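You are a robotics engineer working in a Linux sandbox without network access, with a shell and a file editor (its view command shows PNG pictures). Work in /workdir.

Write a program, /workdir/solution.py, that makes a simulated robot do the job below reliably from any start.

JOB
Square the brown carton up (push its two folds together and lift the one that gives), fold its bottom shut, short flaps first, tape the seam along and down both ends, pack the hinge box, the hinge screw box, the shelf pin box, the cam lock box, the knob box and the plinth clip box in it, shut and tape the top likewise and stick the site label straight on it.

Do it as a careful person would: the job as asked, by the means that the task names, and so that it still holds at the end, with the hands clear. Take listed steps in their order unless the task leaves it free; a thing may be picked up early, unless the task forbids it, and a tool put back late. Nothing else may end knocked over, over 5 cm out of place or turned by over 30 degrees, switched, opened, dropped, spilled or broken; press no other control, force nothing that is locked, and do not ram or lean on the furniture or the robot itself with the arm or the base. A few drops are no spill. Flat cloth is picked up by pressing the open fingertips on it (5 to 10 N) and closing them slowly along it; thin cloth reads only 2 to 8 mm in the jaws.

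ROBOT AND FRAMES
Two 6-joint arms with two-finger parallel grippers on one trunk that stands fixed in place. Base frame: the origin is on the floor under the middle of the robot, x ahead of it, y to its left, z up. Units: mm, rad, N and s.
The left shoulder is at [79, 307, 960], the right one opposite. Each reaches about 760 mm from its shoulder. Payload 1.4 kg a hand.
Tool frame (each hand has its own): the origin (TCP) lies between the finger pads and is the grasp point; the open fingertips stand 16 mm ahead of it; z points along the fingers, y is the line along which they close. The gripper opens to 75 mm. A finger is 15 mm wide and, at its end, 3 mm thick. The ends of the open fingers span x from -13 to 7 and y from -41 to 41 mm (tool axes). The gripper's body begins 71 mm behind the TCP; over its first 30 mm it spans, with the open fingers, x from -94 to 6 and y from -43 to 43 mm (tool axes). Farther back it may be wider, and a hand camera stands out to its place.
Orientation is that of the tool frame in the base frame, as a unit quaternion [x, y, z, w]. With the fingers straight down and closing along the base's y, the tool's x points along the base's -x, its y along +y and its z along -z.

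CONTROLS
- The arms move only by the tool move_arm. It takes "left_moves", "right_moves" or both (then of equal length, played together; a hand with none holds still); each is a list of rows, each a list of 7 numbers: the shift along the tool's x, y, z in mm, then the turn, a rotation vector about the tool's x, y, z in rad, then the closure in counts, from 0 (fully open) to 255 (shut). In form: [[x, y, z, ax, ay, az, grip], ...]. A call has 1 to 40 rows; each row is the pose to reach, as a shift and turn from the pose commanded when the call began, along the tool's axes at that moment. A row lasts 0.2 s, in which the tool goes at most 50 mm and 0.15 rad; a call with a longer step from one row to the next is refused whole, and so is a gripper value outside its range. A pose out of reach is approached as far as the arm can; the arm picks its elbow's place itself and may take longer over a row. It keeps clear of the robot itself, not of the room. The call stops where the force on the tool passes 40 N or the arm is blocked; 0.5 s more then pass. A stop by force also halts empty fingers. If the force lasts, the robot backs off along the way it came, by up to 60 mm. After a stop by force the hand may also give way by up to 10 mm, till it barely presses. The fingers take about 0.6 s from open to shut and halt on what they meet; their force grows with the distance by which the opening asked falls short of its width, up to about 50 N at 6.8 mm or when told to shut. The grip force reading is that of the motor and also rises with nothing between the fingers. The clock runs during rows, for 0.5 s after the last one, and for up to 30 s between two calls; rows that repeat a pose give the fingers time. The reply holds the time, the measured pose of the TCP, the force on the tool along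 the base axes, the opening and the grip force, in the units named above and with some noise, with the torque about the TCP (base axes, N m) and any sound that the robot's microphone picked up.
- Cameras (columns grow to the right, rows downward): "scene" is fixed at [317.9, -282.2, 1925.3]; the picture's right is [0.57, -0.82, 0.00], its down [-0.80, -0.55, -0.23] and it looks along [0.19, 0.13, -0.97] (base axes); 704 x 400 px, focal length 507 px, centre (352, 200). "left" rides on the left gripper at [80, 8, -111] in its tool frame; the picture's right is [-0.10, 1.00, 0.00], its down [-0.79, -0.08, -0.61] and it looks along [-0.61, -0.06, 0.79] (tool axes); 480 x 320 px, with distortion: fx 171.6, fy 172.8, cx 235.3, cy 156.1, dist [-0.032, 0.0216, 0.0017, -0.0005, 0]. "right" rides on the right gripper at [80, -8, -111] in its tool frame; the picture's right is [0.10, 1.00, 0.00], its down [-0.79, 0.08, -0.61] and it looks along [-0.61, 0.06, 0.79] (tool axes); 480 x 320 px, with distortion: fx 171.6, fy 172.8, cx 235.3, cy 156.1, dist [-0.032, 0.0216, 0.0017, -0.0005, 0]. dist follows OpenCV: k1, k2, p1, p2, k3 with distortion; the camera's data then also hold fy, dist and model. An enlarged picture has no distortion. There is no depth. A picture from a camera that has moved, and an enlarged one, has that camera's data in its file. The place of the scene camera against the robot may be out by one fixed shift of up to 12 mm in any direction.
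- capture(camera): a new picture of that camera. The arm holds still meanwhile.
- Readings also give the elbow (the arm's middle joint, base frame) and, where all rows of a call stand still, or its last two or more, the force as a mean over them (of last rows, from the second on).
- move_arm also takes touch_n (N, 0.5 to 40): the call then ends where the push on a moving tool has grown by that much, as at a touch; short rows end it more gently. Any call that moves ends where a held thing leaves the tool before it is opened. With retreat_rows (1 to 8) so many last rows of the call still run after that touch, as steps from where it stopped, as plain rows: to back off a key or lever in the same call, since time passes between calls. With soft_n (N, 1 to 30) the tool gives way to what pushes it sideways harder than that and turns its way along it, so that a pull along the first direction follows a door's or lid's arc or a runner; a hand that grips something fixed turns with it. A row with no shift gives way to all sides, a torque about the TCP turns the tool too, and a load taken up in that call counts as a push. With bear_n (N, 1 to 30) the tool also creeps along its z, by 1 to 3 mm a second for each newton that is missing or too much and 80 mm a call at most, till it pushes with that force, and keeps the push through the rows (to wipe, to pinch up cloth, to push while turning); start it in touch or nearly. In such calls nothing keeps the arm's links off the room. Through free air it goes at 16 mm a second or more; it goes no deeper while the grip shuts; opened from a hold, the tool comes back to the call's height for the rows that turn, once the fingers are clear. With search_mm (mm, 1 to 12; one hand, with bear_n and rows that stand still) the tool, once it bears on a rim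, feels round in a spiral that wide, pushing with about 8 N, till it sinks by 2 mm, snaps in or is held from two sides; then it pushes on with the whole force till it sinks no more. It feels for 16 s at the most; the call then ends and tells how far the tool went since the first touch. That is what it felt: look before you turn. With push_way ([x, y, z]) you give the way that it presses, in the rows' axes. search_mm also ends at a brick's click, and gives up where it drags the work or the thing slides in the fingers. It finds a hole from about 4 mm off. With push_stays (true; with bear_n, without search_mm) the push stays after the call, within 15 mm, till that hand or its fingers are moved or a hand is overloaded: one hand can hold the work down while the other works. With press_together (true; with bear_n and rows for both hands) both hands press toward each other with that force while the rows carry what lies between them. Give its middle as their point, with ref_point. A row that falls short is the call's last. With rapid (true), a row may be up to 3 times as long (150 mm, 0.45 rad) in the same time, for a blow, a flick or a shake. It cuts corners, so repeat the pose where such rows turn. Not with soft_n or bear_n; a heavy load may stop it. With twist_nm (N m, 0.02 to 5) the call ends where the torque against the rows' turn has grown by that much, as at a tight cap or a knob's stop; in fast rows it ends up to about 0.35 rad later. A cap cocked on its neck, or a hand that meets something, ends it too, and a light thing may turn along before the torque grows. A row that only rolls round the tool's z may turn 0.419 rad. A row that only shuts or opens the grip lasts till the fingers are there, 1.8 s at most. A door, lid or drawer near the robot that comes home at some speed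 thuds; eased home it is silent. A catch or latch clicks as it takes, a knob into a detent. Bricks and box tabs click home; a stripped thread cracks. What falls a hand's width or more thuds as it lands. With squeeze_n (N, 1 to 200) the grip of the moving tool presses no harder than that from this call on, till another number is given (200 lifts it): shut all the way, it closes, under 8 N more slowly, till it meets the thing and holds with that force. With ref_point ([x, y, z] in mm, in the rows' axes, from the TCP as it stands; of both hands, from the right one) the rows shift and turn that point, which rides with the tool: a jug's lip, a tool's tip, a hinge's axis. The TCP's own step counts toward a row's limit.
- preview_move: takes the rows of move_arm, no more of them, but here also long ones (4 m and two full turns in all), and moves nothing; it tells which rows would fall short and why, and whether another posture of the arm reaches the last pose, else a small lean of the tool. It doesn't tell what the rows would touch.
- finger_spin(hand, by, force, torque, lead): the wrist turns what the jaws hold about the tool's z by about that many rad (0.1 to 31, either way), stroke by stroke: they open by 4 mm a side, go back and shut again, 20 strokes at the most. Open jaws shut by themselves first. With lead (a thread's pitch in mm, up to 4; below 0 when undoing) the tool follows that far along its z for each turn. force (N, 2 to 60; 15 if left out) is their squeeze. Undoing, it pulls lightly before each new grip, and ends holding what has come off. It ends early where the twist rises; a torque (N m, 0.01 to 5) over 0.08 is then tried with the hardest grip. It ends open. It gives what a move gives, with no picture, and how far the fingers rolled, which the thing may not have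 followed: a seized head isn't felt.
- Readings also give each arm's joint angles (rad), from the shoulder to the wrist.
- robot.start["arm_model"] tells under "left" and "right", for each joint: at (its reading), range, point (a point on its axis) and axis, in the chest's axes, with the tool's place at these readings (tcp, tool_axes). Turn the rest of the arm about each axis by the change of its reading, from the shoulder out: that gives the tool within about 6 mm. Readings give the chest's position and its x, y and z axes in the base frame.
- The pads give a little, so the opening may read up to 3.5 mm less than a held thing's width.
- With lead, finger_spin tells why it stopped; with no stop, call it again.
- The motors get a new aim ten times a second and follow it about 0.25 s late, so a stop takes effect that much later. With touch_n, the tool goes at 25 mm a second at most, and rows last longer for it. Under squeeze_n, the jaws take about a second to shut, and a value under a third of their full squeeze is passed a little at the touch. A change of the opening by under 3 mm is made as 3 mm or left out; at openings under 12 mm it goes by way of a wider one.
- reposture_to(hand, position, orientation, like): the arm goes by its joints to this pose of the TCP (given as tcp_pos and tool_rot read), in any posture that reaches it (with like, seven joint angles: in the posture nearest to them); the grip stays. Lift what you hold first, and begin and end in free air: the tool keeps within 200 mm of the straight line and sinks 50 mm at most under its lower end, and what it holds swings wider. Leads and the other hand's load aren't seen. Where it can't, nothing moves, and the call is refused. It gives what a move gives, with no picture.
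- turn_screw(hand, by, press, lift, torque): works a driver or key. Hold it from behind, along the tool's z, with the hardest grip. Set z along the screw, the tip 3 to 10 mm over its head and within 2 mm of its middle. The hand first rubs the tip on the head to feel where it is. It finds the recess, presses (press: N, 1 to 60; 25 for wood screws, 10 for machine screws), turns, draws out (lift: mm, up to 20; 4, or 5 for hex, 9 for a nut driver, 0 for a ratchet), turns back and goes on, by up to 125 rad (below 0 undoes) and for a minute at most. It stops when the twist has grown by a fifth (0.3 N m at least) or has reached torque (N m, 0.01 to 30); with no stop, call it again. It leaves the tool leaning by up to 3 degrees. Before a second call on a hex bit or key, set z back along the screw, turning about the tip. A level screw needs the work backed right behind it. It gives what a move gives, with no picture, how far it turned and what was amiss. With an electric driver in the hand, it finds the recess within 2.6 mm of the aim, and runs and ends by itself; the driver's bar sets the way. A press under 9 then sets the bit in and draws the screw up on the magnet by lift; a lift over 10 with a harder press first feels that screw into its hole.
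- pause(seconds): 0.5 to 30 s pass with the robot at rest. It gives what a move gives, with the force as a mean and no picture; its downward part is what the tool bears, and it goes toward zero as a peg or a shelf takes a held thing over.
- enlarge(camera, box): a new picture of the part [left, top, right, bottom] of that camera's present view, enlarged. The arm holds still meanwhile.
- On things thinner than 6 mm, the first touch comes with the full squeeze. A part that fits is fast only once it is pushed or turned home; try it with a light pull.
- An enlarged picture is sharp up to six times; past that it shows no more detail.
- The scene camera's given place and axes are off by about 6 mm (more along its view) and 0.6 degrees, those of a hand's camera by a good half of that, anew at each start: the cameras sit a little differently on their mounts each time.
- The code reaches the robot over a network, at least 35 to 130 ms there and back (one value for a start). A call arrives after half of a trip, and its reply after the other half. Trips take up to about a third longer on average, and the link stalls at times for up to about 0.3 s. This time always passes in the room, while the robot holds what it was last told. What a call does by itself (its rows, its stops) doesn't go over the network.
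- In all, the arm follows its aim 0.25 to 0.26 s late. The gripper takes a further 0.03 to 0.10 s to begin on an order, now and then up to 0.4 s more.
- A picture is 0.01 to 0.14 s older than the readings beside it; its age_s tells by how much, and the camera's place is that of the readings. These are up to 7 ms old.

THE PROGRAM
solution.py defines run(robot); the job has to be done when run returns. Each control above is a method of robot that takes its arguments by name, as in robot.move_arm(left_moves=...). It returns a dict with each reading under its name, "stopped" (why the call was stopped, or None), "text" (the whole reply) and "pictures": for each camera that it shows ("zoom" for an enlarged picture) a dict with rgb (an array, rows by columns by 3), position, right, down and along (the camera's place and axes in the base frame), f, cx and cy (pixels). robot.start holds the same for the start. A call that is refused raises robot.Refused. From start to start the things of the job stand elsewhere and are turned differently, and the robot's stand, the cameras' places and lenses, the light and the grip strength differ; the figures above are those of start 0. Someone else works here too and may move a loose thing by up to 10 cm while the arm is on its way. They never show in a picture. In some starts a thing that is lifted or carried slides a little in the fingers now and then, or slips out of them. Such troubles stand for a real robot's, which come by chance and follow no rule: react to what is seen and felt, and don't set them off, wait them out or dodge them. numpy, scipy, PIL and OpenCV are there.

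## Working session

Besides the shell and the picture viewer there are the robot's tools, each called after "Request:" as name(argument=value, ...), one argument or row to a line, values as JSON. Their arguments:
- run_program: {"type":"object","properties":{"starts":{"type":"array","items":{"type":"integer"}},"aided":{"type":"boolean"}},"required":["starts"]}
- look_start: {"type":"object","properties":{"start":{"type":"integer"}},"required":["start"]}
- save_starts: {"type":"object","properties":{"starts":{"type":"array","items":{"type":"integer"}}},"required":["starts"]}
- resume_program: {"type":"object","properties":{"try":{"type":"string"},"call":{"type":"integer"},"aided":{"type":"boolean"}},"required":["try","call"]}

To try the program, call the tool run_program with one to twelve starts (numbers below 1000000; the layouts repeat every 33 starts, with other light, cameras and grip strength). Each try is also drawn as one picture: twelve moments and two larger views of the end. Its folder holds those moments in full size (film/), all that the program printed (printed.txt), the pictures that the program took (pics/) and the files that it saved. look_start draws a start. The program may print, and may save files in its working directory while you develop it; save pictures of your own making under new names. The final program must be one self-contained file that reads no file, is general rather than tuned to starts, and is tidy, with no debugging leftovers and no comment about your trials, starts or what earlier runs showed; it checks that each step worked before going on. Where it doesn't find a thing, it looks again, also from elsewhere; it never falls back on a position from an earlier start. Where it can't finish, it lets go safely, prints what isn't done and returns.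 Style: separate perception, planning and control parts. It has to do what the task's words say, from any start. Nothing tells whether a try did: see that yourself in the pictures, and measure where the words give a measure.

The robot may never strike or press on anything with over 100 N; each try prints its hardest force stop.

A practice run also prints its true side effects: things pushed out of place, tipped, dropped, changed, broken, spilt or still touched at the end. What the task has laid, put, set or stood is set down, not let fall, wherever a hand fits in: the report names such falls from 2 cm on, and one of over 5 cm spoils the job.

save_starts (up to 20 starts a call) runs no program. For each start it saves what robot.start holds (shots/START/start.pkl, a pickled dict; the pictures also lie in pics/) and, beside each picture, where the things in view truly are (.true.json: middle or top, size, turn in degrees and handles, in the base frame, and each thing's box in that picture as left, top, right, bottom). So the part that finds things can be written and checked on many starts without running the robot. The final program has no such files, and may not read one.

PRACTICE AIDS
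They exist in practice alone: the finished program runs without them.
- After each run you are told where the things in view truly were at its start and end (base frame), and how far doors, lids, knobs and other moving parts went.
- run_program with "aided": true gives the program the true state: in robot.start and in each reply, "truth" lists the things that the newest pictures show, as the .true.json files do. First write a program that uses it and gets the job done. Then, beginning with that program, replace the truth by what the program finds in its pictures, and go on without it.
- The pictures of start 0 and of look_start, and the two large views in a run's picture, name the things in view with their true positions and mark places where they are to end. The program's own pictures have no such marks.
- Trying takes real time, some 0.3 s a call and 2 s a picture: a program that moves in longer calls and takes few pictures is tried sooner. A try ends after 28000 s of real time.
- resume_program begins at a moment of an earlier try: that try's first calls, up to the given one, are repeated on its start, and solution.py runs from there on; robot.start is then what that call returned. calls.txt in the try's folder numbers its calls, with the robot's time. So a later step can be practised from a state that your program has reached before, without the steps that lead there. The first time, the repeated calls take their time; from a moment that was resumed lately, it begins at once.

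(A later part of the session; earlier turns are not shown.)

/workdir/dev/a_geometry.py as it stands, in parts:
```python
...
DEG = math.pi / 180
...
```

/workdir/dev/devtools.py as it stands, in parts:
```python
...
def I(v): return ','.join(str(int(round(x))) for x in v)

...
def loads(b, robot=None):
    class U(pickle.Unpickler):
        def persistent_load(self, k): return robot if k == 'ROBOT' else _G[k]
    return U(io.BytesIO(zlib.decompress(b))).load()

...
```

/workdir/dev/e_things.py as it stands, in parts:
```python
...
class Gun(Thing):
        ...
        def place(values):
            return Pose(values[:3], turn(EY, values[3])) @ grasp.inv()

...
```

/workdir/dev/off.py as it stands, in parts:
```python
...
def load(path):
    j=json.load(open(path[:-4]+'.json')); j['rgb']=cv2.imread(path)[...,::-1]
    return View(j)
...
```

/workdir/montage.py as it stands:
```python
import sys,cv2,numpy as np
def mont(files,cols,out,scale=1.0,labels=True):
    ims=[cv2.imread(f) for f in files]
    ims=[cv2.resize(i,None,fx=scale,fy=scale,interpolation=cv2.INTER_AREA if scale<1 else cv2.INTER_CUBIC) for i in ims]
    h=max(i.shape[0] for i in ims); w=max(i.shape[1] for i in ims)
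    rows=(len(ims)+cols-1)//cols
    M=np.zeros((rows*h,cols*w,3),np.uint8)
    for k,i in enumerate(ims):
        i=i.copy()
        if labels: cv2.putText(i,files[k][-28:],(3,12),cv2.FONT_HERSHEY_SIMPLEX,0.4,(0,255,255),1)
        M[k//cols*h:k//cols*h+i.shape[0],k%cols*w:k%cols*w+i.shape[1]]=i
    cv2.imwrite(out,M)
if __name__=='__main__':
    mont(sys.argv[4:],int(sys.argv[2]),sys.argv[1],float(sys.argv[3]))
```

View /tmp/m.png

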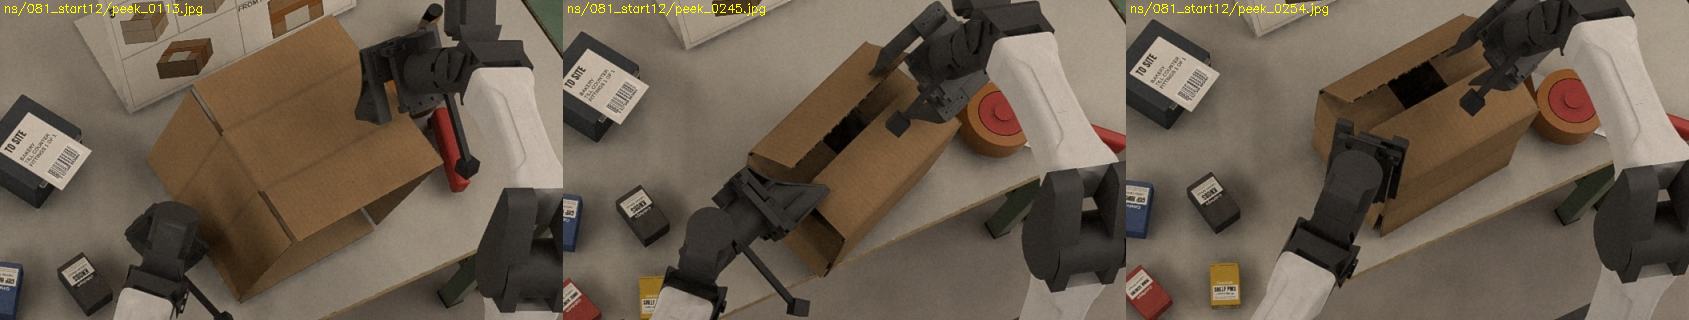

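```bash
cd /workdir; cat dev/b_arm.py; sed -n '/^class FarFlap/,/^class NearFlap/p' dev/g_moves.py; sed -n '/^class Stroke/,$p' dev/g_moves.py
```

```text
# A waypoint of a hand: its pose, its opening, and the force that a part of it exerts there.
Step = collections.namedtuple("Step", "pose opening force part", defaults=(None, NO_FORCE, TIP))

# What a hand carries, in its tool frame: balls that cover it, its weight and its centre of mass.
Load = collections.namedtuple("Load", "balls weight balance", defaults=(np.zeros((0, 4)), 0.0, TIP))


class Arm:
    """An arm's kinematics, with the errors by which the real arm differs from its readings.

    The joints are swing, shoulder, elbow, pitch, yaw and roll. The errors are a small turn and
    shift of each joint's frame and of the camera's seat; the joints also sag and have some play.
    """

    SHOULDER_OUT, UPPER_ARM, FOREARM, FOREARM_RISE, WRIST_LINK = 20.0, 264.0, 245.0, 60.0, 74.0
    LINKS = np.array([(0, 0, 0), (SHOULDER_OUT, 0, 0), (0, 0, UPPER_ARM), (FOREARM, 0, FOREARM_RISE),
                      (WRIST_LINK, 0, 0), (0, 0, 0)])
    AXES = np.array([EZ, EY, EY, EY, EZ, EX])
    WRIST_TO_TCP = vec(44.0, 0.0, 166.3)
    TOOL = Pose.aimed((0, 0, 0), EX, -EZ).stepped(WRIST_TO_TCP)
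    LOW = vec(-2.58, -1.535, 0.035, -1.535, -1.535, -2.059)
    HIGH = vec(2.58, 2.059, 3.054, 1.535, 1.535, 2.059)
    USUAL = vec(0.0, 0.2, 1.9, 0.4, 0.0, 0.0)
    STIFFNESS = vec(80, 80, 80, 10, 10, 10) * 1000.0
    SAG, PLAY = vec(0, 0.3, 0, 1.1, 0, 0) * DEG / 300, vec(0, 0.1, 0.25, 0.2, 0.25, 0.15) * DEG
    ERROR_SPREAD = np.ravel(np.array([(0.3, 0.7, 0.5, 7, 3, 2), (0.1, 0.4, 0.1, 0.5, 0.5, 3), (0.1, 0.3, 0.1, 0.5, 0.5, 1),
                                      (0.1, 2.0, 0.1, 1.5, 0.5, 0.5), (0.2, 0.6, 2.0, 1.5, 0.5, 0.5),
                                      (2.5, 0.3, 0.8, 3, 0.5, 0.5), (0.25, 0.25, 0.25, 3, 2.5, 2.5)]) * np.repeat((DEG, 1), 3))

    def __init__(self, side):
        self.side = side
        self.base = vec(60, 300 if side == "left" else -300, 960)
        self.errors = np.zeros(len(self.ERROR_SPREAD))
        self.offsets = np.zeros(6)

    def set_errors(self, errors):
        self.errors = errors
        self.offsets = self.joints(self.real_chain(self.USUAL)[1]) - self.USUAL

    def joints(self, tool):
        """The joint angles of the ideal arm for a tool pose; None if it is too far."""
        wrist = tool @ -self.WRIST_TO_TCP - self.base
        swing = math.atan2(wrist[1], wrist[0])
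        c, s = math.cos(swing), math.sin(swing)
        local = np.array([[c, s, 0], [-s, c, 0], [0, 0, 1]]) @ tool.R
        yaw = math.asin(max(-1.0, min(1.0, local[1, 2])))
        pitch = math.atan2(-local[2, 2], local[0, 2])
        up = vec(math.sin(pitch), 0, math.cos(pitch))
        roll = math.atan2(up @ local[:, 1], -up @ local[:, 0])
        out = math.hypot(wrist[0], wrist[1]) - self.SHOULDER_OUT - self.WRIST_LINK * math.cos(pitch)
        high = wrist[2] + self.WRIST_LINK * math.sin(pitch)
        fore, reach = math.hypot(self.FOREARM, self.FOREARM_RISE), math.hypot(out, high)
        cos_bend = (reach ** 2 - self.UPPER_ARM ** 2 - fore ** 2) / (2 * self.UPPER_ARM * fore)
        if abs(cos_bend) >= 1:
            return None
        bend = math.acos(cos_bend)
        shoulder = math.atan2(out, high) - math.atan2(fore * math.sin(bend), self.UPPER_ARM + fore * cos_bend)
        elbow = bend + math.atan2(self.FOREARM_RISE, self.FOREARM)
        return vec(swing, shoulder, elbow, pitch - shoulder - elbow + math.pi / 2, yaw, roll)

    def room(self, tool):
        """How far (rad) the tightest joint is from its end; below zero if the pose can't be had."""
        q = self.joints(tool)
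        if q is None:
            return -1.0
        read = q - self.offsets
        stretch = min(q[2], read[2]) - math.atan2(self.FOREARM_RISE, self.FOREARM) - 0.25
        return min((read - self.LOW).min(), (self.HIGH - read).min(), stretch, math.pi / 2 - 0.03 - abs(q[4]))

    def chain(self, q, errors=None):
        """The frames of the six joints, and the tool's pose."""
        frame, frames = Pose(self.base), []
        for k, angle in enumerate(q - vec(0, 0, math.pi / 2, 0, 0, 0)):
            link = Pose(self.LINKS[k], spun(self.AXES[k] * angle))
            frame = frame @ (link if errors is None else displaced(link, errors[6 * k:6 * k + 6]))
            frames.append(frame)
        return frames, frame @ self.TOOL

    def lines(self, frames):
        """A point and the direction of each joint's axis."""
        return np.array([f.p for f in frames]), np.array([f.R @ axis for f, axis in zip(frames, self.AXES)])

    def real_chain(self, q):
        frames, tool = self.chain(q)
        points, axes = self.lines(frames)
        levers = -np.cross(axes, tool @ (-40, 0, -110) - points)[:, 2]
        return self.chain(q + self.SAG * levers + self.PLAY * np.tanh(levers / 10), self.errors)

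    def real(self, read):
        """Where the tool is when it is read at this pose."""
        q = self.joints(read)
        return read if q is None else self.real_chain(q)[1]

    def reading(self, tool):
        """The pose to command so that the tool really gets to this one."""
        read = self.chain(self.joints(tool) - self.offsets)[1]
        for _ in range(2):
            read = tool @ self.real(read).inv() @ read
        return read

    def camera(self, read, told):
        """The real pose of the hand's camera, and the twist of it that each error makes."""
        frames, tool = self.real_chain(self.joints(read))
        camera = tool @ displaced(read.inv() @ told, self.errors[36:])
        pairs = zip(frames + [camera], [Pose()] + frames[:-1] + [tool])
        return camera, np.vstack([frame_twists(Pose(frame.p, parent.R)) for frame, parent in pairs])

    def levers(self, tool, part):
        """The torque on each joint for a unit force of a part of the hand along each axis."""
        points, axes = self.lines(self.chain(self.joints(tool))[0])
        return np.cross(axes, tool @ part - points)

    def aim(self, step, load):
        """The pose to aim at so that the soft arm, with its load, stands at the step and exerts its force."""
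        q = self.joints(step.pose)
        if q is None or not (load.weight or np.any(step.force)):
            return step.pose
        torques = self.levers(step.pose, step.part) @ step.force + self.levers(step.pose, load.balance)[:, 2] * load.weight
        return self.chain(q + torques / self.STIFFNESS)[1]

    def push(self, tool, aim, part, load):
        """The force that a part of the hand exerts when the arm is held off its aim like this."""
        torques = (self.joints(aim) - self.joints(tool)) * self.STIFFNESS - self.levers(tool, load.balance)[:, 2] * load.weight
        trust = vec(1, 1, 1, 4, 4, 4)
        return np.linalg.lstsq(self.levers(tool, part) * trust[:, None], torques * trust, rcond=None)[0]


def frame_twists(frame):
    """Unit turns about a frame's axes and unit shifts along them, as twists about the origin."""
    axes = frame.R.T
    return np.block([[axes, np.cross(frame.p, axes)], [np.zeros((3, 3)), axes]])


def displaced(frame, error):
    """A frame turned about its origin and shifted by six small values along its parent's axes."""
    return Pose(frame.p + error[3:], spun(error[:3]) @ frame.R)
class FarFlap(Manoeuvre):
    """The left hand pinches the end of the far flap and creases it; the frame lies on the crease."""

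    side, choices = "left", dict(pitch=(12, 20, 4, 28))
    inward, end, grip = -1, 38, vec(0, 99, 68)

    def at(self, angle, opening=SHUT, down=0.0, out=0.0):
        pose = tilted((0, 0, 0), EY, angle * self.inward) @ facing(self.grip + EY * out, -90, self.pitch)
        return self.step(pose, opening, -EZ * down, NO_FORCE)

    def bending(self, start, end):
        return [self.at(angle, down=10) for angle in np.linspace(start, end, 7)]

    def outline(self):
        return [self.at(self.start, 40, out=55), self.at(self.start, down=10), self.at(80, down=10),
                self.at(self.end, 20, out=50)]


class NearFlap(FarFlap):
class Stroke(Manoeuvre):
    """The gun's roller goes up the right wall, along the seam and down the left wall."""

    WALL_PUSH, TOP_PUSH = 5.3, 7.0
    # Rows of the roller's y and z, and the slope at which the handle rises ahead of it.
    RISING = ((-132, -45, 82), (-132, -45, 82), (-132, -33, 82), (-132, -20, 82), (-132, -8, 82))
    FIRST_CORNER = ((-136, 0, 82), (-134, 22, 80), (-110, 22, 76))
    FIRST_HALF = ((-110, 12, 76), (-108, 12, 76), (-85, 12, 74), (-55, 12, 72), (-22, 12, 71))
    SECOND_HALF = ((-22, 12, 71), (4, 12, 70), (30, 12, 63), (58, 12, 54), (82, 12, 46), (100, 12, 42), (112, 12, 42))
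    LAST_CORNER = ((119, 22, 42), (146, 17, 42), (146, -12, 42))
    SINKING = ((133, -12, 42), (133, -14, 42), (133, -25, 42), (133, -35, 41), (133, -44, 40))
    CUTTING = ((145, -50, 58), (158, -60, 58))
    LEAVING = ((160, -30, 50), (160, 50, 50), (0, 70, 70))

    def load(self):
        return Gun.load(self.grasp.inv())

    def at(self, y, z, slope, force=NO_FORCE, trim=NO_FORCE):
        gun = Pose.aimed(trim + (0, y, z), -EX, (0, -cos(slope), -sin(slope))).stepped(-Gun.ROLLER)
        return self.step(gun @ self.grasp, SHUT, force, self.grasp.inv() @ Gun.ROLLER)

    def roller(self, tool):
        return self.frame.inv() @ tool @ self.grasp.inv() @ Gun.ROLLER

    def outline(self):
        rows = self.FIRST_CORNER[1], *self.SECOND_HALF[1::2], self.LAST_CORNER[1], self.CUTTING[-1]
        return [self.at(-170, -45, 82), self.at(*self.RISING[0], EY * self.WALL_PUSH),
                self.at(*self.SINKING[-1], -EY * self.WALL_PUSH), *(self.at(*row) for row in rows)]


class LayDown(Manoeuvre):
    """A fingertip on an end wall: with one of the other hand it lifts the carton, lets it swing and lays it down.

    The frame and the goal lie on the far edge of the carton's foot.
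    """

    choices = dict(pitch=(70, 60, 50, 40), last_pitch=(70, 60, 50, 40), lean=(42, 47))
    PIVOT = vec(-152, 0, 157)

    def at(self, share, tilt, height=None, off=0.0, push=0.0, lift=0.0):
        sign, frame = 1 if self.side == "left" else -1, self.frame.toward(self.goal, share)
        x, _, z = turn(EY, tilt * DEG) @ self.PIVOT
        pitch, corner = self.pitch + (self.last_pitch - self.pitch) * share, vec(7, sign * OPEN / 2, 16)
        pose = facing((x, (124 + off) * sign, height or z), 0, pitch, 0, -sign * self.lean, corner)
        return Step(frame @ pose, OPEN, frame.R @ (0, -sign * push, lift), corner)

    def lifting(self, push):
        return [self.at(*row, push=push, lift=0.6) for row in ((0.1, 15), (0.4, 25, 222), (0.7, 38, 230), (1, 52, 232))]

    def lowering(self, push):
        return [self.at(1, tilt, push=push) for tilt in (56, 70, 80, 90)] + [self.at(1, 90, push=push, lift=-1)]

    def outline(self):
        return [self.at(0, 0, off=35), self.at(0, 0, push=6), *self.lifting(6)[1::2], self.at(1, 90, push=6),
                self.at(1, 90, off=40)]


class Grasp(Manoeuvre):
    """Takes a thing from its place, which is the frame, or sets it down there."""

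    rise = 70.0

    def grasp(self):
        """The tool's pose in the frame of the thing's place."""
        raise NotImplementedError

    def at(self, up, opening):
        return Step((self.frame @ self.grasp()).moved(EZ * up), opening)

    def outline(self):
        return [self.at(up, self.opening) for up in (self.rise, 0)]


class GunCarry(Grasp):
    """By the handle from behind, to lay the gun down at a goal; if need be twisted, so that the gun turns to fit."""

    choices, rise = dict(pitch=(75, 65, 55, 48, 42), twist=(0, -8, -16, -24, -32, -40)), 55.0

    @property
    def opening(self):
        return 55 - self.twist / 2

    def grasp(self):
        return facing((np.interp(self.pitch, (55, 75), (-54, -62)), Gun.HANDLE_Y, Gun.MIDDLE_HEIGHT), self.twist, self.pitch)

    def laying(self):
        return self.varied(frame=self.goal, twist=0)

    def outline(self):
        return Grasp.outline(self) + Grasp.outline(self.laying())


class GunHold(Grasp):
    """By the handle with the hand turned round, as taping needs it."""

    choices, opening = dict(pitch=(105, 112)), 55.0

    def grasp(self):
        return facing((-45, Gun.HANDLE_Y, Gun.MIDDLE_HEIGHT), 180, self.pitch)


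class BoxGrasp(Grasp):
    """By the upper part of a box's long sides; if need be leaning and twisted, so that the box turns to fit."""

    choices = dict(pitch=(84, 72, 96, 60, 108, 48, 39), spare=(20, 12), lean=(0, 15, -15), twist=(0, 20, -20))

    @property
    def opening(self):
        return min(OPEN, self.box.width + self.spare + 0.6 * abs(self.twist) + 0.3 * abs(self.lean))

    def grasp(self):
        point = ((self.pitch - 90) / 3.5, 0, max(self.box.height - 9, 24 + 0.3 * abs(self.lean)))
        return facing(point, self.twist, self.pitch, 0, self.lean)


class Stow(Manoeuvre):
    """Lowers a held box to its slot in the carton, whose place is the frame.

    In the far row the box is set down on its near edge, which keeps the wrist clear of the far flap.
    """

    choices = dict(tilt=(0, 7, 14, 21))

    def at(self, up, opening):
        x, _, z = self.slot.p
        slot = self.slot.swung(vec(4.5, 0, z), EY, -np.interp(z, (7, 40), (12, 3)) * DEG * (x > 0))
        return self.step(slot.moved(EZ * up) @ self.grasp, opening)

    def above(self, opening):
        place = Pose((-5, 0.7 * self.slot.p[1], 212), turn(EY, -self.tilt * DEG) @ self.slot.R)
        return self.step(place @ self.grasp, opening)

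    def outline(self):
        return [self.above(SHUT), self.at(45, SHUT), self.at(0, SHUT)]


class LabelGrasp(Grasp):
    """By the faces of the label's free end, which the fingers bend up by the pitch."""

    choices, opening, rise = dict(pitch=(15, 25, 35, 5, 45)), 26.0, 100.0

    def pinching(self, shift):
        return tilted(Label.PINCH + shift, EY, self.pitch) @ facing((0, 0, 0), self.twist, 0, self.roll, part=TIP_CORNER)

    def grasp(self):
        return self.pinching((0, 0, 0))

    def at(self, up, opening, back=0.0):
        return self.step(self.pinching((-back, 0, up + self.pitch / 4 * (opening == SHUT))), opening)

    def outline(self):
        return [self.at(0, self.opening, 35), self.at(0, self.opening, 8), self.at(self.rise, SHUT)]


class LabelLaying(LabelGrasp):
    """Sets the far end of the hanging label on its place, which is the frame, and lowers the rest."""

    choices = dict(pitch=(25, 35, 45))

    def reach(self, slope, up=0.0):
        """Where the fingers are, from their place on the flat label, when the label rises to them at this slope."""
        length = Label.FREE_LENGTH - np.interp(slope, (10, 30), (3, 0))
        return vec(Label.FREE_LENGTH - length * cos(slope), 0, length * sin(slope) + up)

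    def hover(self):
        return self.reach(Label.droop(self.pitch), 30)

    def lowering(self):
        return [self.step(self.pinching(self.reach(slope)), SHUT) for slope in np.linspace(Label.droop(self.pitch), 10, 5)]

    def leaving(self):
        return [self.step(self.pinching(self.reach(10, up) - EX * back), 12) for back, up in ((0, 0), (32, 0), (45, 30))]

    def outline(self):
        return [self.step(self.pinching(self.hover()), SHUT), *self.leaving()]


class Dab(Manoeuvre):
    """The right fingertips press the label on, from its middle outward; the frame lies on the label."""

    choices = dict(pitch=(80, 70, 60), roll=(90, -90))

    def at(self, across, along, up, force=0.0):
        return self.step(facing((across, along, up + 2), 0, self.pitch, self.roll, part=TIP), SHUT, -EZ * force)

    def dabs(self):
        spots = [(across, sign * along) for along in (7, 21, 35, 49) for sign in (1, -1) for across in (20, -20)]
        return [self.at(*spot, up, force) for spot in spots for up, force in ((12, 0), (0, 7), (0, 7), (0, 7), (12, 0), (12, 0))]

    def outline(self):
        return [self.at(0, 0, 45), *(self.at(across, along, 0, 7) for across in (20, -20) for along in (49, -49))]
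```

```bash
cd /workdir; sed -n '/checkpoint 13/,$p' runs/081_start13/log.txt | cut -c1-200 | head -60; echo ======; sed -n '/checkpoint 13/,/checkpoint 15/p' runs/081_start14/log.txt | cut -c1-200 | grep -v "saw carton" | tail -42
```

```text
== checkpoint 13 call 299 t505 -> pack
plan BoxGrasp(84 20 0 0) 1.00
[302]  saw hinge box by sl [0.12, 0.23, np.float64(2.6)] at 475,170/98 moved 36,-28/2.3
[302]  saw hinge box by sl [0.15, 0.38] at 482,171/99 moved 43,-27/3.2
[304]  saw hinge box by sl [0.54, 0.98] at 524,156/94 moved 84,-42/-1.6
[304]  saw hinge box by sl [0.47, 0.45] at 521,156/94 moved 81,-43/-1.3
TROUBLE 304 the hinge box is not where it was
    truth: carton 525,-267,792 yaw -66.0 tilt 90, fbf 90, lw 89
plan BoxGrasp(84 20 0 0) 1.00
[312]  saw hinge box by sl [0.55, 0.95] at 523,154/94 moved 0,-2/-0.3
[312]  saw hinge box by sl [0.43, 0.52] at 515,154/95 moved -9,-2/0.8
[315] lifted | l tip 521,155,814 lag -3,2,-11 push 0,0,2 g51.3
   !! 316 stopped in row 6 (left hand): the held thing left the tool
TROUBLE 316 stopped in row 6 (left hand): the held thing left the tool; the commanded pose is now the measured one
    truth: carton 525,-267,792 yaw -66.0 tilt 90, lw 89, rw 89
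plan BoxGrasp(55 20 0 0) 0.79
[330]  saw hinge box by srl [0.42, 1.0] at 500,156/75 moved 29,5/6.7
[330]  saw hinge box by srl [0.38, 0.56] at 492,159/73 moved 20,8/5.7
TROUBLE 330 the hinge box is not where it was
    truth: carton 525,-267,792 yaw -66.0 tilt 90, fbf 90, lbf 90, lw 89
plan BoxGrasp(84 20 0 0) 1.00
[341]  saw hinge box by srl [0.57, 0.95] at 499,154/74 moved -1,-2/-0.3
[341]  saw hinge box by srl [0.45, 0.5] at 492,156/75 moved -8,0/0.1
[344] lifted | l tip 497,156,815 lag -4,2,-10 push 0,0,2 g51.3
[350]  saw hinge box by srl [0.41, 0.41] at 373,185/24 moved 13,5/-0.7
[350]  saw hinge box by srl [0.33, 0.31] at 376,176/35 moved 16,-4/10.4
[353]  saw hinge box by srl [0.37, 0.38] at 372,185/26 moved 12,5/1.4
[353]  saw hinge box by srl [0.29, 0.29] at 375,177/35 moved 15,-3/10.4
[358]  saw hinge box by srl [0.39, 0.35] at 376,168/58 moved 16,-12/32.7
[358]  saw hinge box by srl [0.37, 0.35] at 370,173/64 moved 10,-7/39.3
[363]  saw hinge box by srl [0.44, 0.36] at 365,183/22 moved 5,3/-3.2
[363]  saw hinge box by srl [0.38, 0.31] at 362,187/22 moved 2,7/-2.7
TROUBLE 363 the hinge box is not to be seen
    truth: carton 525,-267,792 yaw -66.0 tilt 90, bw 91, lbf 90, lw 89
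TROUBLE 367 the hinge box is not to be seen
    truth: carton 525,-267,792 yaw -66.0 tilt 90, bw 91, lbf 90, lw 89
GAVE UP 371 the hinge box is not to be seen
======
plan BoxGrasp(60 20 0 0) 1.00
[400]  saw knob box by srl [0.45, 0.95] at 541,-21/-28 moved 1,-1/-0.1
[400]  saw knob box by srl [0.42, 0.62] at 539,-22/-27 moved -2,-2/0.8
[403] lifted | l tip 538,-20,818 lag -6,3,-13 push -1,0,2 g45.4
[409]  saw knob box by srl [0.48, 0.99] at 419,0/-0 moved -1,0/-0.1
[409]  saw knob box by srl [0.43, 0.61] at 417,-5/-1 moved -3,-5/-1.3
plan BoxGrasp(84 20 0 0) 1.00
[414]  saw knob box by srl [0.45, 0.99] at 417,0/0 moved -2,1/0.2
[414]  saw knob box by srl [0.41, 0.69] at 417,5/-0 moved -2,5/0.0
[417] lifted | r tip 416,-1,820 lag -2,-3,-7 push 0,0,1 g45.4
plan Stow(7) 1.00
[423] down | r tip 450,-342,797 lag 0,0,3 push 0,0,-2 g45.4
   off [ 1.1 -0.9  1.8]
   missing False slot 449,-341,782 -66 ([451.0, -338.0, 798.0], 23.0, 11)
plan BoxGrasp(84 20 0 0) 1.00
[428]  saw plinth clip box by sl [0.58, 1.0] at 451,203/110 moved -1,1/0.2
[428]  saw plinth clip box by sl [0.49, 0.52] at 447,202/111 moved -5,0/1.2
TROUBLE 431 the fingers did not close on the plinth clip box as they should
    truth: carton 550,-283,792 yaw -67.0 tilt 90, bw 92, lw 88, rw 88
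plan BoxGrasp(84 20 0 0) 1.00
[439]  saw plinth clip box by sl [-0.03, 0.0, np.float64(30.0)] at 451,203/110 moved 0,0/0.0
[439]  saw plinth clip box by sl [0.0, 0.0, np.float64(30.0)] at 451,203/110 moved 0,0/0.0
[441]  saw plinth clip box by sl [0.46, 0.7] at 414,144/135 moved -37,-58/25.3
[441]  saw plinth clip box by sl [0.44, 0.89] at 414,150/135 moved -37,-53/25.2
TROUBLE 441 the plinth clip box is not where it was
    truth: carton 550,-283,792 yaw -67.0 tilt 90, bw 92, lw 88, rw 88
plan BoxGrasp(84 20 0 0) 1.00
[449]  saw plinth clip box by sl [0.67, 1.0] at 414,151/135 moved 0,1/-0.3
[449]  saw plinth clip box by sl [0.59, 0.52] at 421,146/137 moved 7,-4/2.0
[452] lifted | l tip 413,152,827 lag -2,1,-4 push 0,0,1 g33.2
[457]  saw plinth clip box by sl [0.6, 1.0] at 422,-3/-0 moved 2,-3/-0.3
[457]  saw plinth clip box by sl [0.59, 0.56] at 432,-2/4 moved 12,-2/3.8
plan BoxGrasp(84 20 0 0) 1.00
[462]  saw plinth clip box by srl [0.54, 0.99] at 423,-2/1 moved 1,1/1.1
[462]  saw plinth clip box by srl [0.52, 0.57] at 423,-5/1 moved 1,-2/1.8
[465] lifted | r tip 423,-4,827 lag -1,-3,-5 push 0,0,0 g33.2
plan Stow(7) 1.00
[471] down | r tip 494,-323,800 lag -1,-1,0 push 0,0,-1 g33.2
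   off [ 0.5 -1.3  0.1]
   missing False slot 494,-322,780 -66 ([498.0, -325.0, 802.0], 115.0, 90)
== checkpoint 14 call 474 t772 -> straighten
== checkpoint 15 call 475 t774 -> bend_short_flaps
```

```bash
cd /workdir; ls runs/081_start13 | grep -E 'saw_03(1|3|4|5|6).*jpg|peek_03' | tr '\n' ' '; cd runs/081_start13; python3 ../../montage.py /tmp/m.png 3 0.9 pics/338_zoom.png pics/339_zoom.png pics/340_zoom.png pics/347_zoom.png pics/348_zoom.png pics/349_zoom.png pics/360_zoom.png pics/361_zoom.png pics/362_zoom.png; sed -n 340,352p calls.txt; cd /workdir; sed -n '/^class Thing/,/^class Carton/p' dev/e_things.py; sed -n '/^class World/,$p' dev/e_things.py
```

```text
peek_0305.jpg peek_0317.jpg peek_0331.jpg peek_0364.jpg peek_0368.jpg saw_0312.jpg saw_0330.jpg saw_0341.jpg saw_0350.jpg saw_0353.jpg saw_0358.jpg saw_0363.jpg 340 559.5 s enlarge
341 559.6 s enlarge
342 561.6 s move_arm
343 564.6 s move_arm
344 566.4 s move_arm
345 568.7 s move_arm
346 570.9 s move_arm
347 572.5 s move_arm
348 572.6 s enlarge
349 572.8 s enlarge
350 572.9 s enlarge
351 573.5 s enlarge
352 573.6 s enlarge
class Thing:
    """Something on the table. Its place is a level frame on the table, or None while unknown."""

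    colours = ()
    spacing, grid, enough, vaguest = 4.0, 3.0, 0.45, 2.0
    turns = np.arange(-48, 49, 8) * DEG
    loose, taken_from, other_states = True, None, ()

    def __init__(self, name, solids=()):
        self.name, self.shape, self.place = name, list(solids), None

    @property
    def home(self):
        return self.taken_from or self.place

    def solids(self):
        """Convex solids, as corners in the frame of its place, that make up what is seen of it."""
        return self.shape

    def corners(self):
        return self.place @ np.vstack(self.solids())

    def blocks(self):
        corners = np.vstack(self.solids())
        return [Block(self.place, corners.min(0), corners.max(0))]

    def supposed(self, **changes):
        """A copy of it as it would be after these changes."""
        twin = copy.copy(self)
        vars(twin).update(changes)
        return twin

    def evidence(self, view):
        return view.likeness(*self.colours)

    def fit(self, sights, frame):
        def solids_of(values):
            return [Pose.flat(*values[:2], frame.p[2], values[2]) @ solid for solid in self.solids()]
        return fit_shape(sights, solids_of, (*frame.p[:2], frame.yaw), (30, 30, 0.5), spacing=self.spacing)

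    def adopt(self, values, height):
        self.place = Pose.flat(*values[:2], height, values[2])

    def sights(self, views):
        return [(view, self.evidence(view)) for view in views]

    def spot(self, views, centre, half, yaws):
        """Search a wide part of the table and take the best match as its rough place; False if there is none."""
        score, place = search_shape(self.sights(views), self.solids(), centre, half, yaws, 1.5 * self.grid)[0]
        self.place = place if score > 0.0 else None
        self.last = round(score, 2)  # dev
        return self.place is not None

    def more_seeds(self, seeds):
        """Further places to start a fit from, if those that the search liked best gave no good one."""
        return [self.place]

    def locate(self, views, centre, half, yaws):
        """Search the views round a point of the table and take the best fit, which is returned; None if there is none."""
        sights = self.sights(views)
        found = search_shape(sights, self.solids(), centre, half, yaws, self.grid)
        seeds = [frame for score, frame in found if score > 0.05]
        fits = [self.fit(sights, frame) for frame in seeds[:3]]
        if all(fit.agreement < 0.8 for fit in fits):
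            fits += [self.fit(sights, frame) for frame in self.more_seeds(seeds)]
        last = [round(float(x), 2) for x in (found[0][0], *sorted([fit.agreement for fit in fits])[-1:])]; was = self.place  # dev
        best = max(fits, key=lambda fit: fit.agreement, default=None)
        if best:
            self.adopt(best.values, centre[2])
            last += [round(best.spread[:2].max(), 1)] * bool(best.spread[:2].max() > 1.5)  # dev
        seen(self, was, views, last, fits)  # dev
        return best


class Box(Thing):
    """A small printed box with rounded edges; x lies along its length."""

    KINDS = (("hinge box", "blue", (78, 52, 36)), ("hinge screw box", "red", (70, 46, 32)),
             ("shelf pin box", "yellow", (62, 42, 28)), ("cam lock box", "green", (74, 50, 34)),
             ("knob box", "black", (76, 46, 38)), ("plinth clip box", "orange", (68, 44, 34)))
    WEIGHT, SQUEEZE = 1.0, 16.0
    turns, faintest = np.arange(-90, 90, 15) * DEG, 0.45

    def __init__(self, name, colour, size):
        super().__init__(name)
        self.colours = (colour,)
        self.length, self.width, self.height = size

    @property
    def other_states(self):
        """It may have rolled over."""
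        return [self.supposed(width=self.height, height=self.width)]

    def solids(self):
        half = vec(self.length, self.width, self.height) / 2 - 0.75
        return [cuboid(-half, half) + EZ * self.height / 2]

    def evidence(self, view):
        """Its colour, with the gaps that its print leaves filled."""
        colour = super().evidence(view)
        filled = np.zeros_like(colour)
        for outline in cv2.findContours((colour > 0.6).astype(np.uint8), cv2.RETR_EXTERNAL, cv2.CHAIN_APPROX_SIMPLE)[0]:
            if self.radius(view, outline) < 70:
                fill_hull(filled, outline[:, 0], 0.8)
        return np.maximum(colour, filled)

    @staticmethod
    def radius(view, outline):
        """How large an outline in a view is at the height of the boxes."""
        middle, radius = cv2.minEnclosingCircle(outline)
        return radius * view.mm_per_pixel(view.at_height(middle, TABLE_HEIGHT + 30))

    def ends(self):
        """Its place, and the same turned end for end."""
        return self.place, self.place @ Pose.flat(0, 0, 0, math.pi)

    def load(self, place):
        """The box as the load of a hand in whose tool frame it has this place."""
        radius = self.height / 2 + 3
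        centres = np.array(list(itertools.product((-1, 0, 1), (-1, 1), [0]))) * (vec(self.length, self.width, 0) / 2 - 14)
        return Load(placed(place, balls_at(centres + EZ * self.height / 2, radius)), self.WEIGHT, place @ (EZ * self.height / 2))

    def missing_from(self, view):
        """True if its place is open to view and it isn't there."""
        pixels = view.project(plane_grid(self.place.moved(EZ * self.height), (self.length / 2.5, self.width / 2.5), 4))
        seen = sample(view.hidden, pixels, 1.0) < 0.5
        return seen.mean() > 0.3 and sample(self.evidence(view), pixels)[seen].mean() < self.faintest


class DarkBox(Box):
    """The black box. Shadows can be as dark, but their edges are soft."""

    lookalikes, faintest = (), 0.25

    def evidence(self, view):
        """Darkness against the table round it, unclipped so that sharp edges stand out, with its print filled in."""
        red, blue, light = view.tone
        grey = ramp(np.hypot(red, blue), 0.25, 0.12)
        table = np.percentile(np.append(light[(grey > 0.9) & (view.hidden < 0.5)], 0), 70)
        dark = (grey * np.clip(np.clip(table, -0.5, 0) - light, 0, 1.6)).astype(np.float32)
        for corners in self.lookalikes:
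            fill_hull(dark, view.project(corners), 0.0)
        filled = np.zeros_like(dark)
        for level in (0.3, 0.6):
            for outline in cv2.findContours((dark > level).astype(np.uint8), cv2.RETR_LIST, cv2.CHAIN_APPROX_SIMPLE)[0]:
                if cv2.contourArea(outline, oriented=True) > 0 and self.radius(view, outline) < 32:
                    fill_hull(filled, outline[:, 0], 0.9)
        return np.maximum(dark, filled)

    def more_seeds(self, seeds):
        shifts = (0, 0, 0), (0, 15, 0), (0, -15, 0), (17, 0, 0), (-17, 0, 0)
        return [self.place, *(seed.stepped(shift) for seed in seeds for shift in shifts)]


class Carton(Thing):
class World:
    """What is known of the table and the things on it."""

    STAND = (Block(Pose(), (-70, -410, 800), (170, 410, 892)), Block(Pose(), (-70, -35, 800), (0, 35, 1800)),
             Block(Pose(), (5, 245, 870), (115, 355, 990)), Block(Pose(), (5, -355, 870), (115, -245, 990)))

    def __init__(self):
        self.height, self.edge = TABLE_HEIGHT, 170.0
        self.carton, self.gun, self.label, self.card = Carton(), Gun(), Label(), Card()
        self.boxes = [(DarkBox if "black" in kind else Box)(*kind) for kind in Box.KINDS]
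        self.surveyed = False

    def things(self):
        things = (self.carton, self.gun, self.label, self.card, *self.boxes)
        return [thing for thing in things if thing.place and thing.loose]

    def loose_boxes(self):
        return [box for box in self.boxes if box.loose]

    def blocks(self, *without):
        """Everything that the arms have to keep clear of; before the survey, all that might be there."""
        table, names = Pose((0, 0, self.height)), [thing.name for thing in without]
        blocks = [Block(table, (170, -1100, -60), (1100, 700, 0 if self.surveyed else 95)), *self.STAND]
        if self.label.place:
            blocks += [Block(self.label.home, *Label.FEEDER)]
        if not self.card.place:
            blocks += [Block(table, (580, -600, 0), (1000, 150, 280))]
        return blocks + [block for thing in self.things() if thing.name not in names for block in thing.blocks()][ WARN:0@0.017] global loadsave.cpp:275 findDecoder imread_('pics/338_zoom.png'): can't open/read file: check file path/integrity
[ WARN:0@0.017] global loadsave.cpp:275 findDecoder imread_('pics/339_zoom.png'): can't open/read file: check file path/integrity
[ WARN:0@0.032] global loadsave.cpp:275 findDecoder imread_('pics/347_zoom.png'): can't open/read file: check file path/integrity
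[ WARN:0@0.046] global loadsave.cpp:275 findDecoder imread_('pics/349_zoom.png'): can't open/read file: check file path/integrity
[ WARN:0@0.046] global loadsave.cpp:275 findDecoder imread_('pics/360_zoom.png'): can't open/read file: check file path/integrity
[ WARN:0@0.060] global loadsave.cpp:275 findDecoder imread_('pics/362_zoom.png'): can't open/read file: check file path/integrity
Traceback (most recent call last):
  File "/workdir/runs/081_start13/../../montage.py", line 14, in <module>
    mont(sys.argv[4:],int(sys.argv[2]),sys.argv[1],float(sys.argv[3]))
    ~~~~^^^^^^^^^^^^^^^^^^^^^^^^^^^^^^^^^^^^^^^^^^^^^^^^^^^^^^^^^^^^^^
  File "/workdir/runs/081_start13/../../montage.py", line 4, in mont
    ims=[cv2.resize(i,None,fx=scale,fy=scale,interpolation=cv2.INTER_AREA if scale<1 else cv2.INTER_CUBIC) for i in ims]
         ~~~~~~~~~~^^^^^^^^^^^^^^^^^^^^^^^^^^^^^^^^^^^^^^^^^^^^^^^^^^^^^^^^^^^^^^^^^^^^^^^^^^^^^^^^^^^^^^^
cv2.error: OpenCV(4.12.0) /io/opencv/modules/imgproc/src/resize.cpp:4208: error: (-215:Assertion failed) !ssize.empty() in function 'resize'
```

View /tmp/m.png

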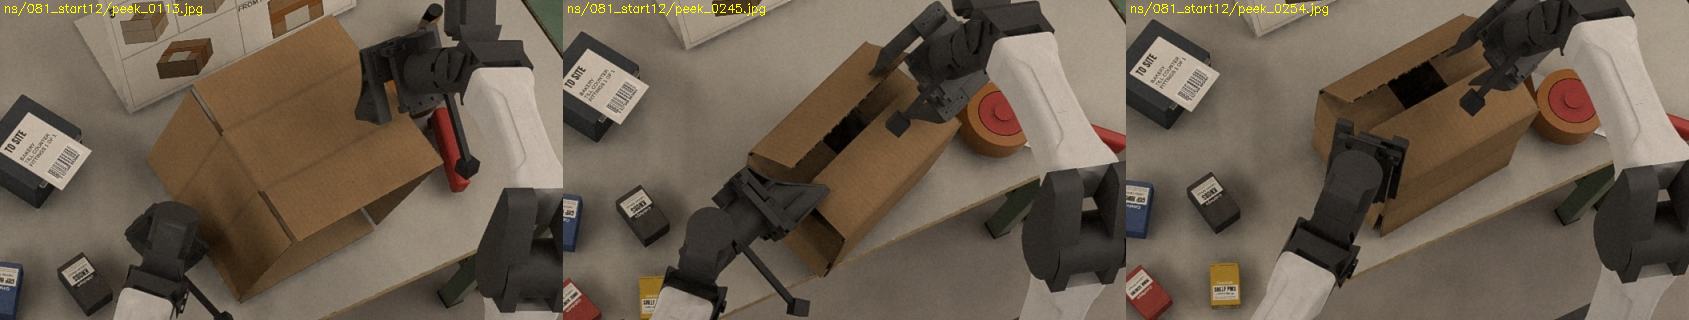

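```bash
cd /workdir/runs/081_start13; python3 ../../montage.py /tmp/m.png 1 0.9 saw_0341.jpg saw_0350.jpg saw_0363.jpg; python3 ../../montage.py /tmp/m2.png 3 0.8 peek_0305.jpg peek_0331.jpg peek_0364.jpg
```

```text
(no output)
```

View /tmp/m.png

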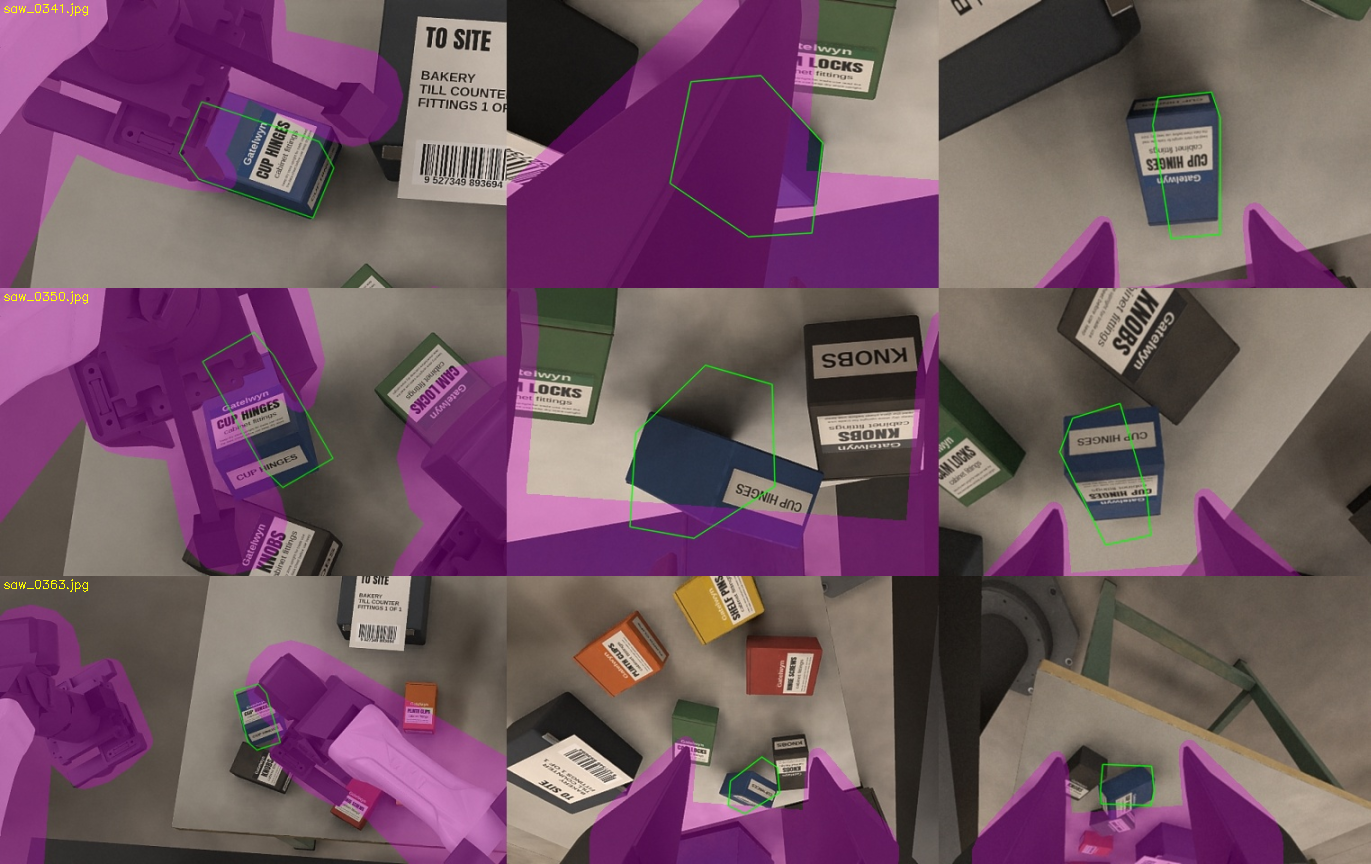

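View /tmp/m2.png

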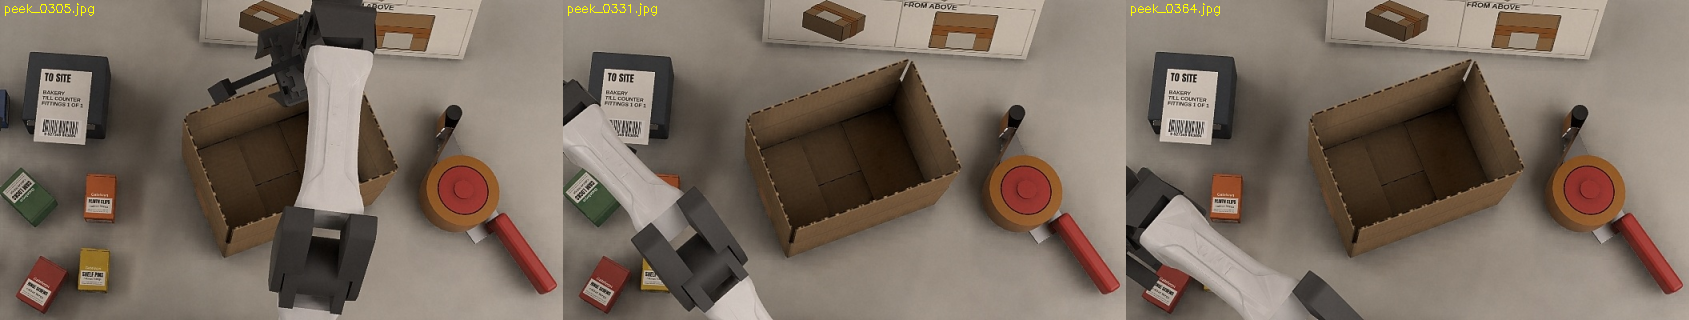

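```bash
cd /workdir; export OMP_NUM_THREADS=1; cat > /tmp/a.py <<'E'
exec(open('/workdir/dev/off.py').read())
import pickle
for c in ('01','13'):
    n,job=loads(open(f'/workdir/runs/081_start13/cp_{c}.pkl','rb').read())
    print([(b.name[:7],I(b.place.p),round(b.place.yaw/DEG)) for b in job.world.boxes])
L=pickle.load(open('/workdir/dev/layouts.pkl','rb'))
print(L[13])
E
timeout 100 python3 /tmp/a.py; grep -n "knob" runs/081_start13/log.txt | head; cat dev/devtools.py | sed -n 1,114p | cut -c1-200
```

```text
[('hinge b', '439,198,741', 95), ('hinge s', '256,33,741', 154), ('shelf p', '283,-40,741', 1), ('cam loc', '387,69,741', 51), ('knob bo', '388,331,741', 89), ('plinth ', '393,-41,741', 0)]
[('hinge b', '439,198,741', 95), ('hinge s', '256,33,741', 154), ('shelf p', '283,-40,741', 1), ('cam loc', '387,69,741', 51), ('knob bo', '388,331,741', 89), ('plinth ', '393,-41,741', 0)]


# ---------------- development aids (not part of the final program) ----------------
import traceback, pickle, json, time, sys, io, zlib
np.set_printoptions(precision=1, suppress=True, linewidth=170)
_LOG = ['']; DRY = False; STRICT = False; _G = globals()
def log(*a):
    _LOG.append(' '.join(f'{x:.2f}' if isinstance(x, float) else str(x) for x in a))
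    with open('log.txt', 'w') as f: f.write('\n'.join(_LOG) + '\n')
def I(v): return ','.join(str(int(round(x))) for x in v)

class Spy:
    def __init__(self, robot, n0=0):
        self._r = robot; self.n = n0; self.Refused = robot.Refused; self.start = robot.start
        self.truth = {t['name']: t for t in robot.start.get('truth', [])}; self.fresh = list(self.truth); self.clock = 0
    def __getattr__(self, name):
        f = getattr(self._r, name)
        def call(**k):
            r = f(**k); self.n += 1
            self.clock = r.get('clock', self.clock)
            if r.get('truth'):
                self.truth.update({t['name']: t for t in r['truth']}); self.fresh = [t['name'] for t in r['truth']]
            extra = [l for l in r['text'].split('\n') if not l.startswith(('clock', 'left_', 'right_', 'chest', 'taken', 'left joints', 'right joints', 'stops so far'))]
            if extra and name not in ('enlarge',): log('   !!', self.n, ' | '.join(extra).replace('; the commanded pose is now the measured one','').replace(', approached as far as the arm can',''))
            if r.get('stopped') and STRICT: raise RuntimeError(r['stopped'])
            return r
        return call

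class _P(pickle.Pickler):
    def persistent_id(self, o):
        if isinstance(o, type) and _G.get(o.__name__) is o and o.__name__ != 'Rotation': return o.__name__
        if isinstance(o, Spy): return 'ROBOT'
def dumps(o):
    b = io.BytesIO(); _P(b).dump(o); return zlib.compress(b.getvalue(), 3)
def loads(b, robot=None):
    class U(pickle.Unpickler):
        def persistent_load(self, k): return robot if k == 'ROBOT' else _G[k]
    return U(io.BytesIO(zlib.decompress(b))).load()

def checkpoint(job, name):
    job.rig.note(job.rig.robot.pause(seconds=0.5))
    for v in job.eyes.wide.values(): v.rgb = None
    with open(f'cp_{name}.pkl', 'wb') as f: f.write(dumps((job.rig.robot.n, job)))
    log('== checkpoint', name, 'call', job.rig.robot.n, f't{job.rig.robot.clock:.0f}')

def begin(robot):
    spy = Spy(robot)
    if not RESUME: job = Job(spy)
    else:
        spy.n, job = min((loads(b, spy) for b in RESUME), key=lambda c: sum(math.dist(h.read.p, robot.start[s + '_tcp_pos']) for s, h in c[1].rig.hands.items())); job.equip(); job.planner.rated = {}; 
    _G['JOB'] = job
    return job

def st(tag, sides=SIDES):
    rig = JOB.rig
    log(f'[{rig.robot.n}] {tag}', *[f'| {s[0]} tip {I(h.at @ TIP)} lag {I(h.at.p - h.aim.p)} push {I(h.push())} g{h.gap:.1f}' for s, h in rig.hands.items() if s in sides])

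def zoom(centre, radius, camera='scene'):
    v = JOB.eyes.whole(camera); c = np.array(centre, float)
    return JOB.eyes.view(camera, [c + v.pose.R[:, 1] * radius, c - v.pose.R[:, 1] * radius])

def carton_truth():
    r = JOB.rig.robot; T = r.truth; out = []
    for n in sorted(r.fresh):
        t = T[n]
        if n == 'brown carton': out.append(f"carton {I(t['centre'])} yaw {t['yaw']} tilt {t['tilt']}")
        elif 'carton' in n and 'now' in t and (abs(t['now']) > 1.5): out.append(''.join(w[0] for w in n.split()[2:]) + f" {t['now']:.0f}")
    if out: log('    truth:', ', '.join(out))

def why(P, m, *touched, balls=None):
    arm = P.arms[m.side]; w = P.world; worst = (9, '')
    groups = {'table': w.blocks()[:1], 'stand': list(w.STAND), **{t.name[:6]: t.blocks() for t in w.things() if t.name not in [x.name for x in touched]}}
    for k, s in enumerate(m.outline()):
        r = arm.room(s.pose); q = arm.joints(s.pose)
        worst = min(worst, (r / 12 / DEG, f'step{k} joints {None if q is None else I(q / DEG)}'))
        if q is None: continue
        worst = min(worst, (arm.room(arm.aim(s, m.load())) / 6 / DEG, f'step{k} aim'))
        B = arm_balls(arm, q, np.vstack([hand_balls(s.opening), m.load().balls])); want = wanted_gaps(B)
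        for n, b in groups.items():
            g = Obstacles(b).gaps(B); i = np.argmin(g / want); worst = min(worst, (g[i] / want[i], f'step{k} ball{i} {n} {g[i]:.0f}mm'))
        if balls is not None:
            g = Obstacles(w.STAND[:1], balls).gaps(B); i = np.argmin(g / want); worst = min(worst, (g[i] / want[i] + 1e-6, f'step{k} ball{i} balls {g[i]:.0f}mm'))
    return worst[1]
def dm(m): return type(m).__name__ + '(' + ' '.join(f'{getattr(m, k)}' for k in m.choices) + f') {m.ease:.2f}'

PEEK = True; SAVE = True
def peek(centre=None, radius=230):
    if PEEK and not DRY and JOB.world.carton.place:
        c = JOB.world.carton; v = zoom(c.place.p + (0, 0, 100) if centre is None else centre, radius); carton_truth()
        cv2.imwrite(f'peek_{JOB.rig.robot.n:04d}.jpg', v.rgb[..., ::-1])
def overlay(v,things=(),scale=1.0,hid=True):
    im=v.rgb[...,::-1].copy()
    if hid: im[v.hidden>0.5]=(im[v.hidden>0.5]*0.7+np.array([70,0,70])).clip(0,255)
    for t in things:
        if t.place:
            for s in t.solids():
                p=v.project(t.place@s)
                if np.abs(p).max()<5000: cv2.polylines(im,[cv2.convexHull((p*8).round().astype(np.int32))],True,(0,255,0),1,cv2.LINE_AA,3)
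    return cv2.resize(im,None,fx=scale,fy=scale,interpolation=cv2.INTER_AREA)
def seen(t, was, views, last, fits):
    extra = f' spread {t.spread / DEG:.0f} flaps {I(t.flaps / DEG)}' if isinstance(t, Carton) else ''
    text = f'  saw {t.name} by {"".join(v.camera[0] for v in views)} {last} ' + (f'at {I(t.place.p[:2])}/{t.place.yaw / DEG:.0f} moved {I(t.place.p[:2] - was.p[:2])}/{(t.place.yaw - was.yaw) / DEG:.1f
    if 'JOB' not in _G: return print(text)
    n = JOB.rig.robot.n; log(f'[{n}]' + text)
    if SAVE:
        cv2.imwrite(f'saw_{n:04d}.jpg', np.hstack([overlay(v, [t], 320 / v.size[1]) for v in views]))
        slim = [copy.copy(v) for v in views]
        for v in slim: vars(v).pop('tone', None)
        open(f'saw_{n:04d}.pkl', 'wb').write(dumps((t.supposed(place=was), slim)))
FIRST = None; LAST = 99
def dev_step(job, k, step):
    if k < (getattr(job, 'at_step', 0) if FIRST is None else FIRST) or k > LAST + 1: return False
    if k > getattr(job, 'at_step', 0): job.at_step = k; checkpoint(job, f'{k:02d}'); _LOG[-1] += ' -> ' + step.__name__
    return k <= LASTTraceback (most recent call last):
  File "/tmp/a.py", line 6, in <module>
    L=pickle.load(open('/workdir/dev/layouts.pkl','rb'))
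_pickle.UnpicklingError: invalid load key, 'x'.
```

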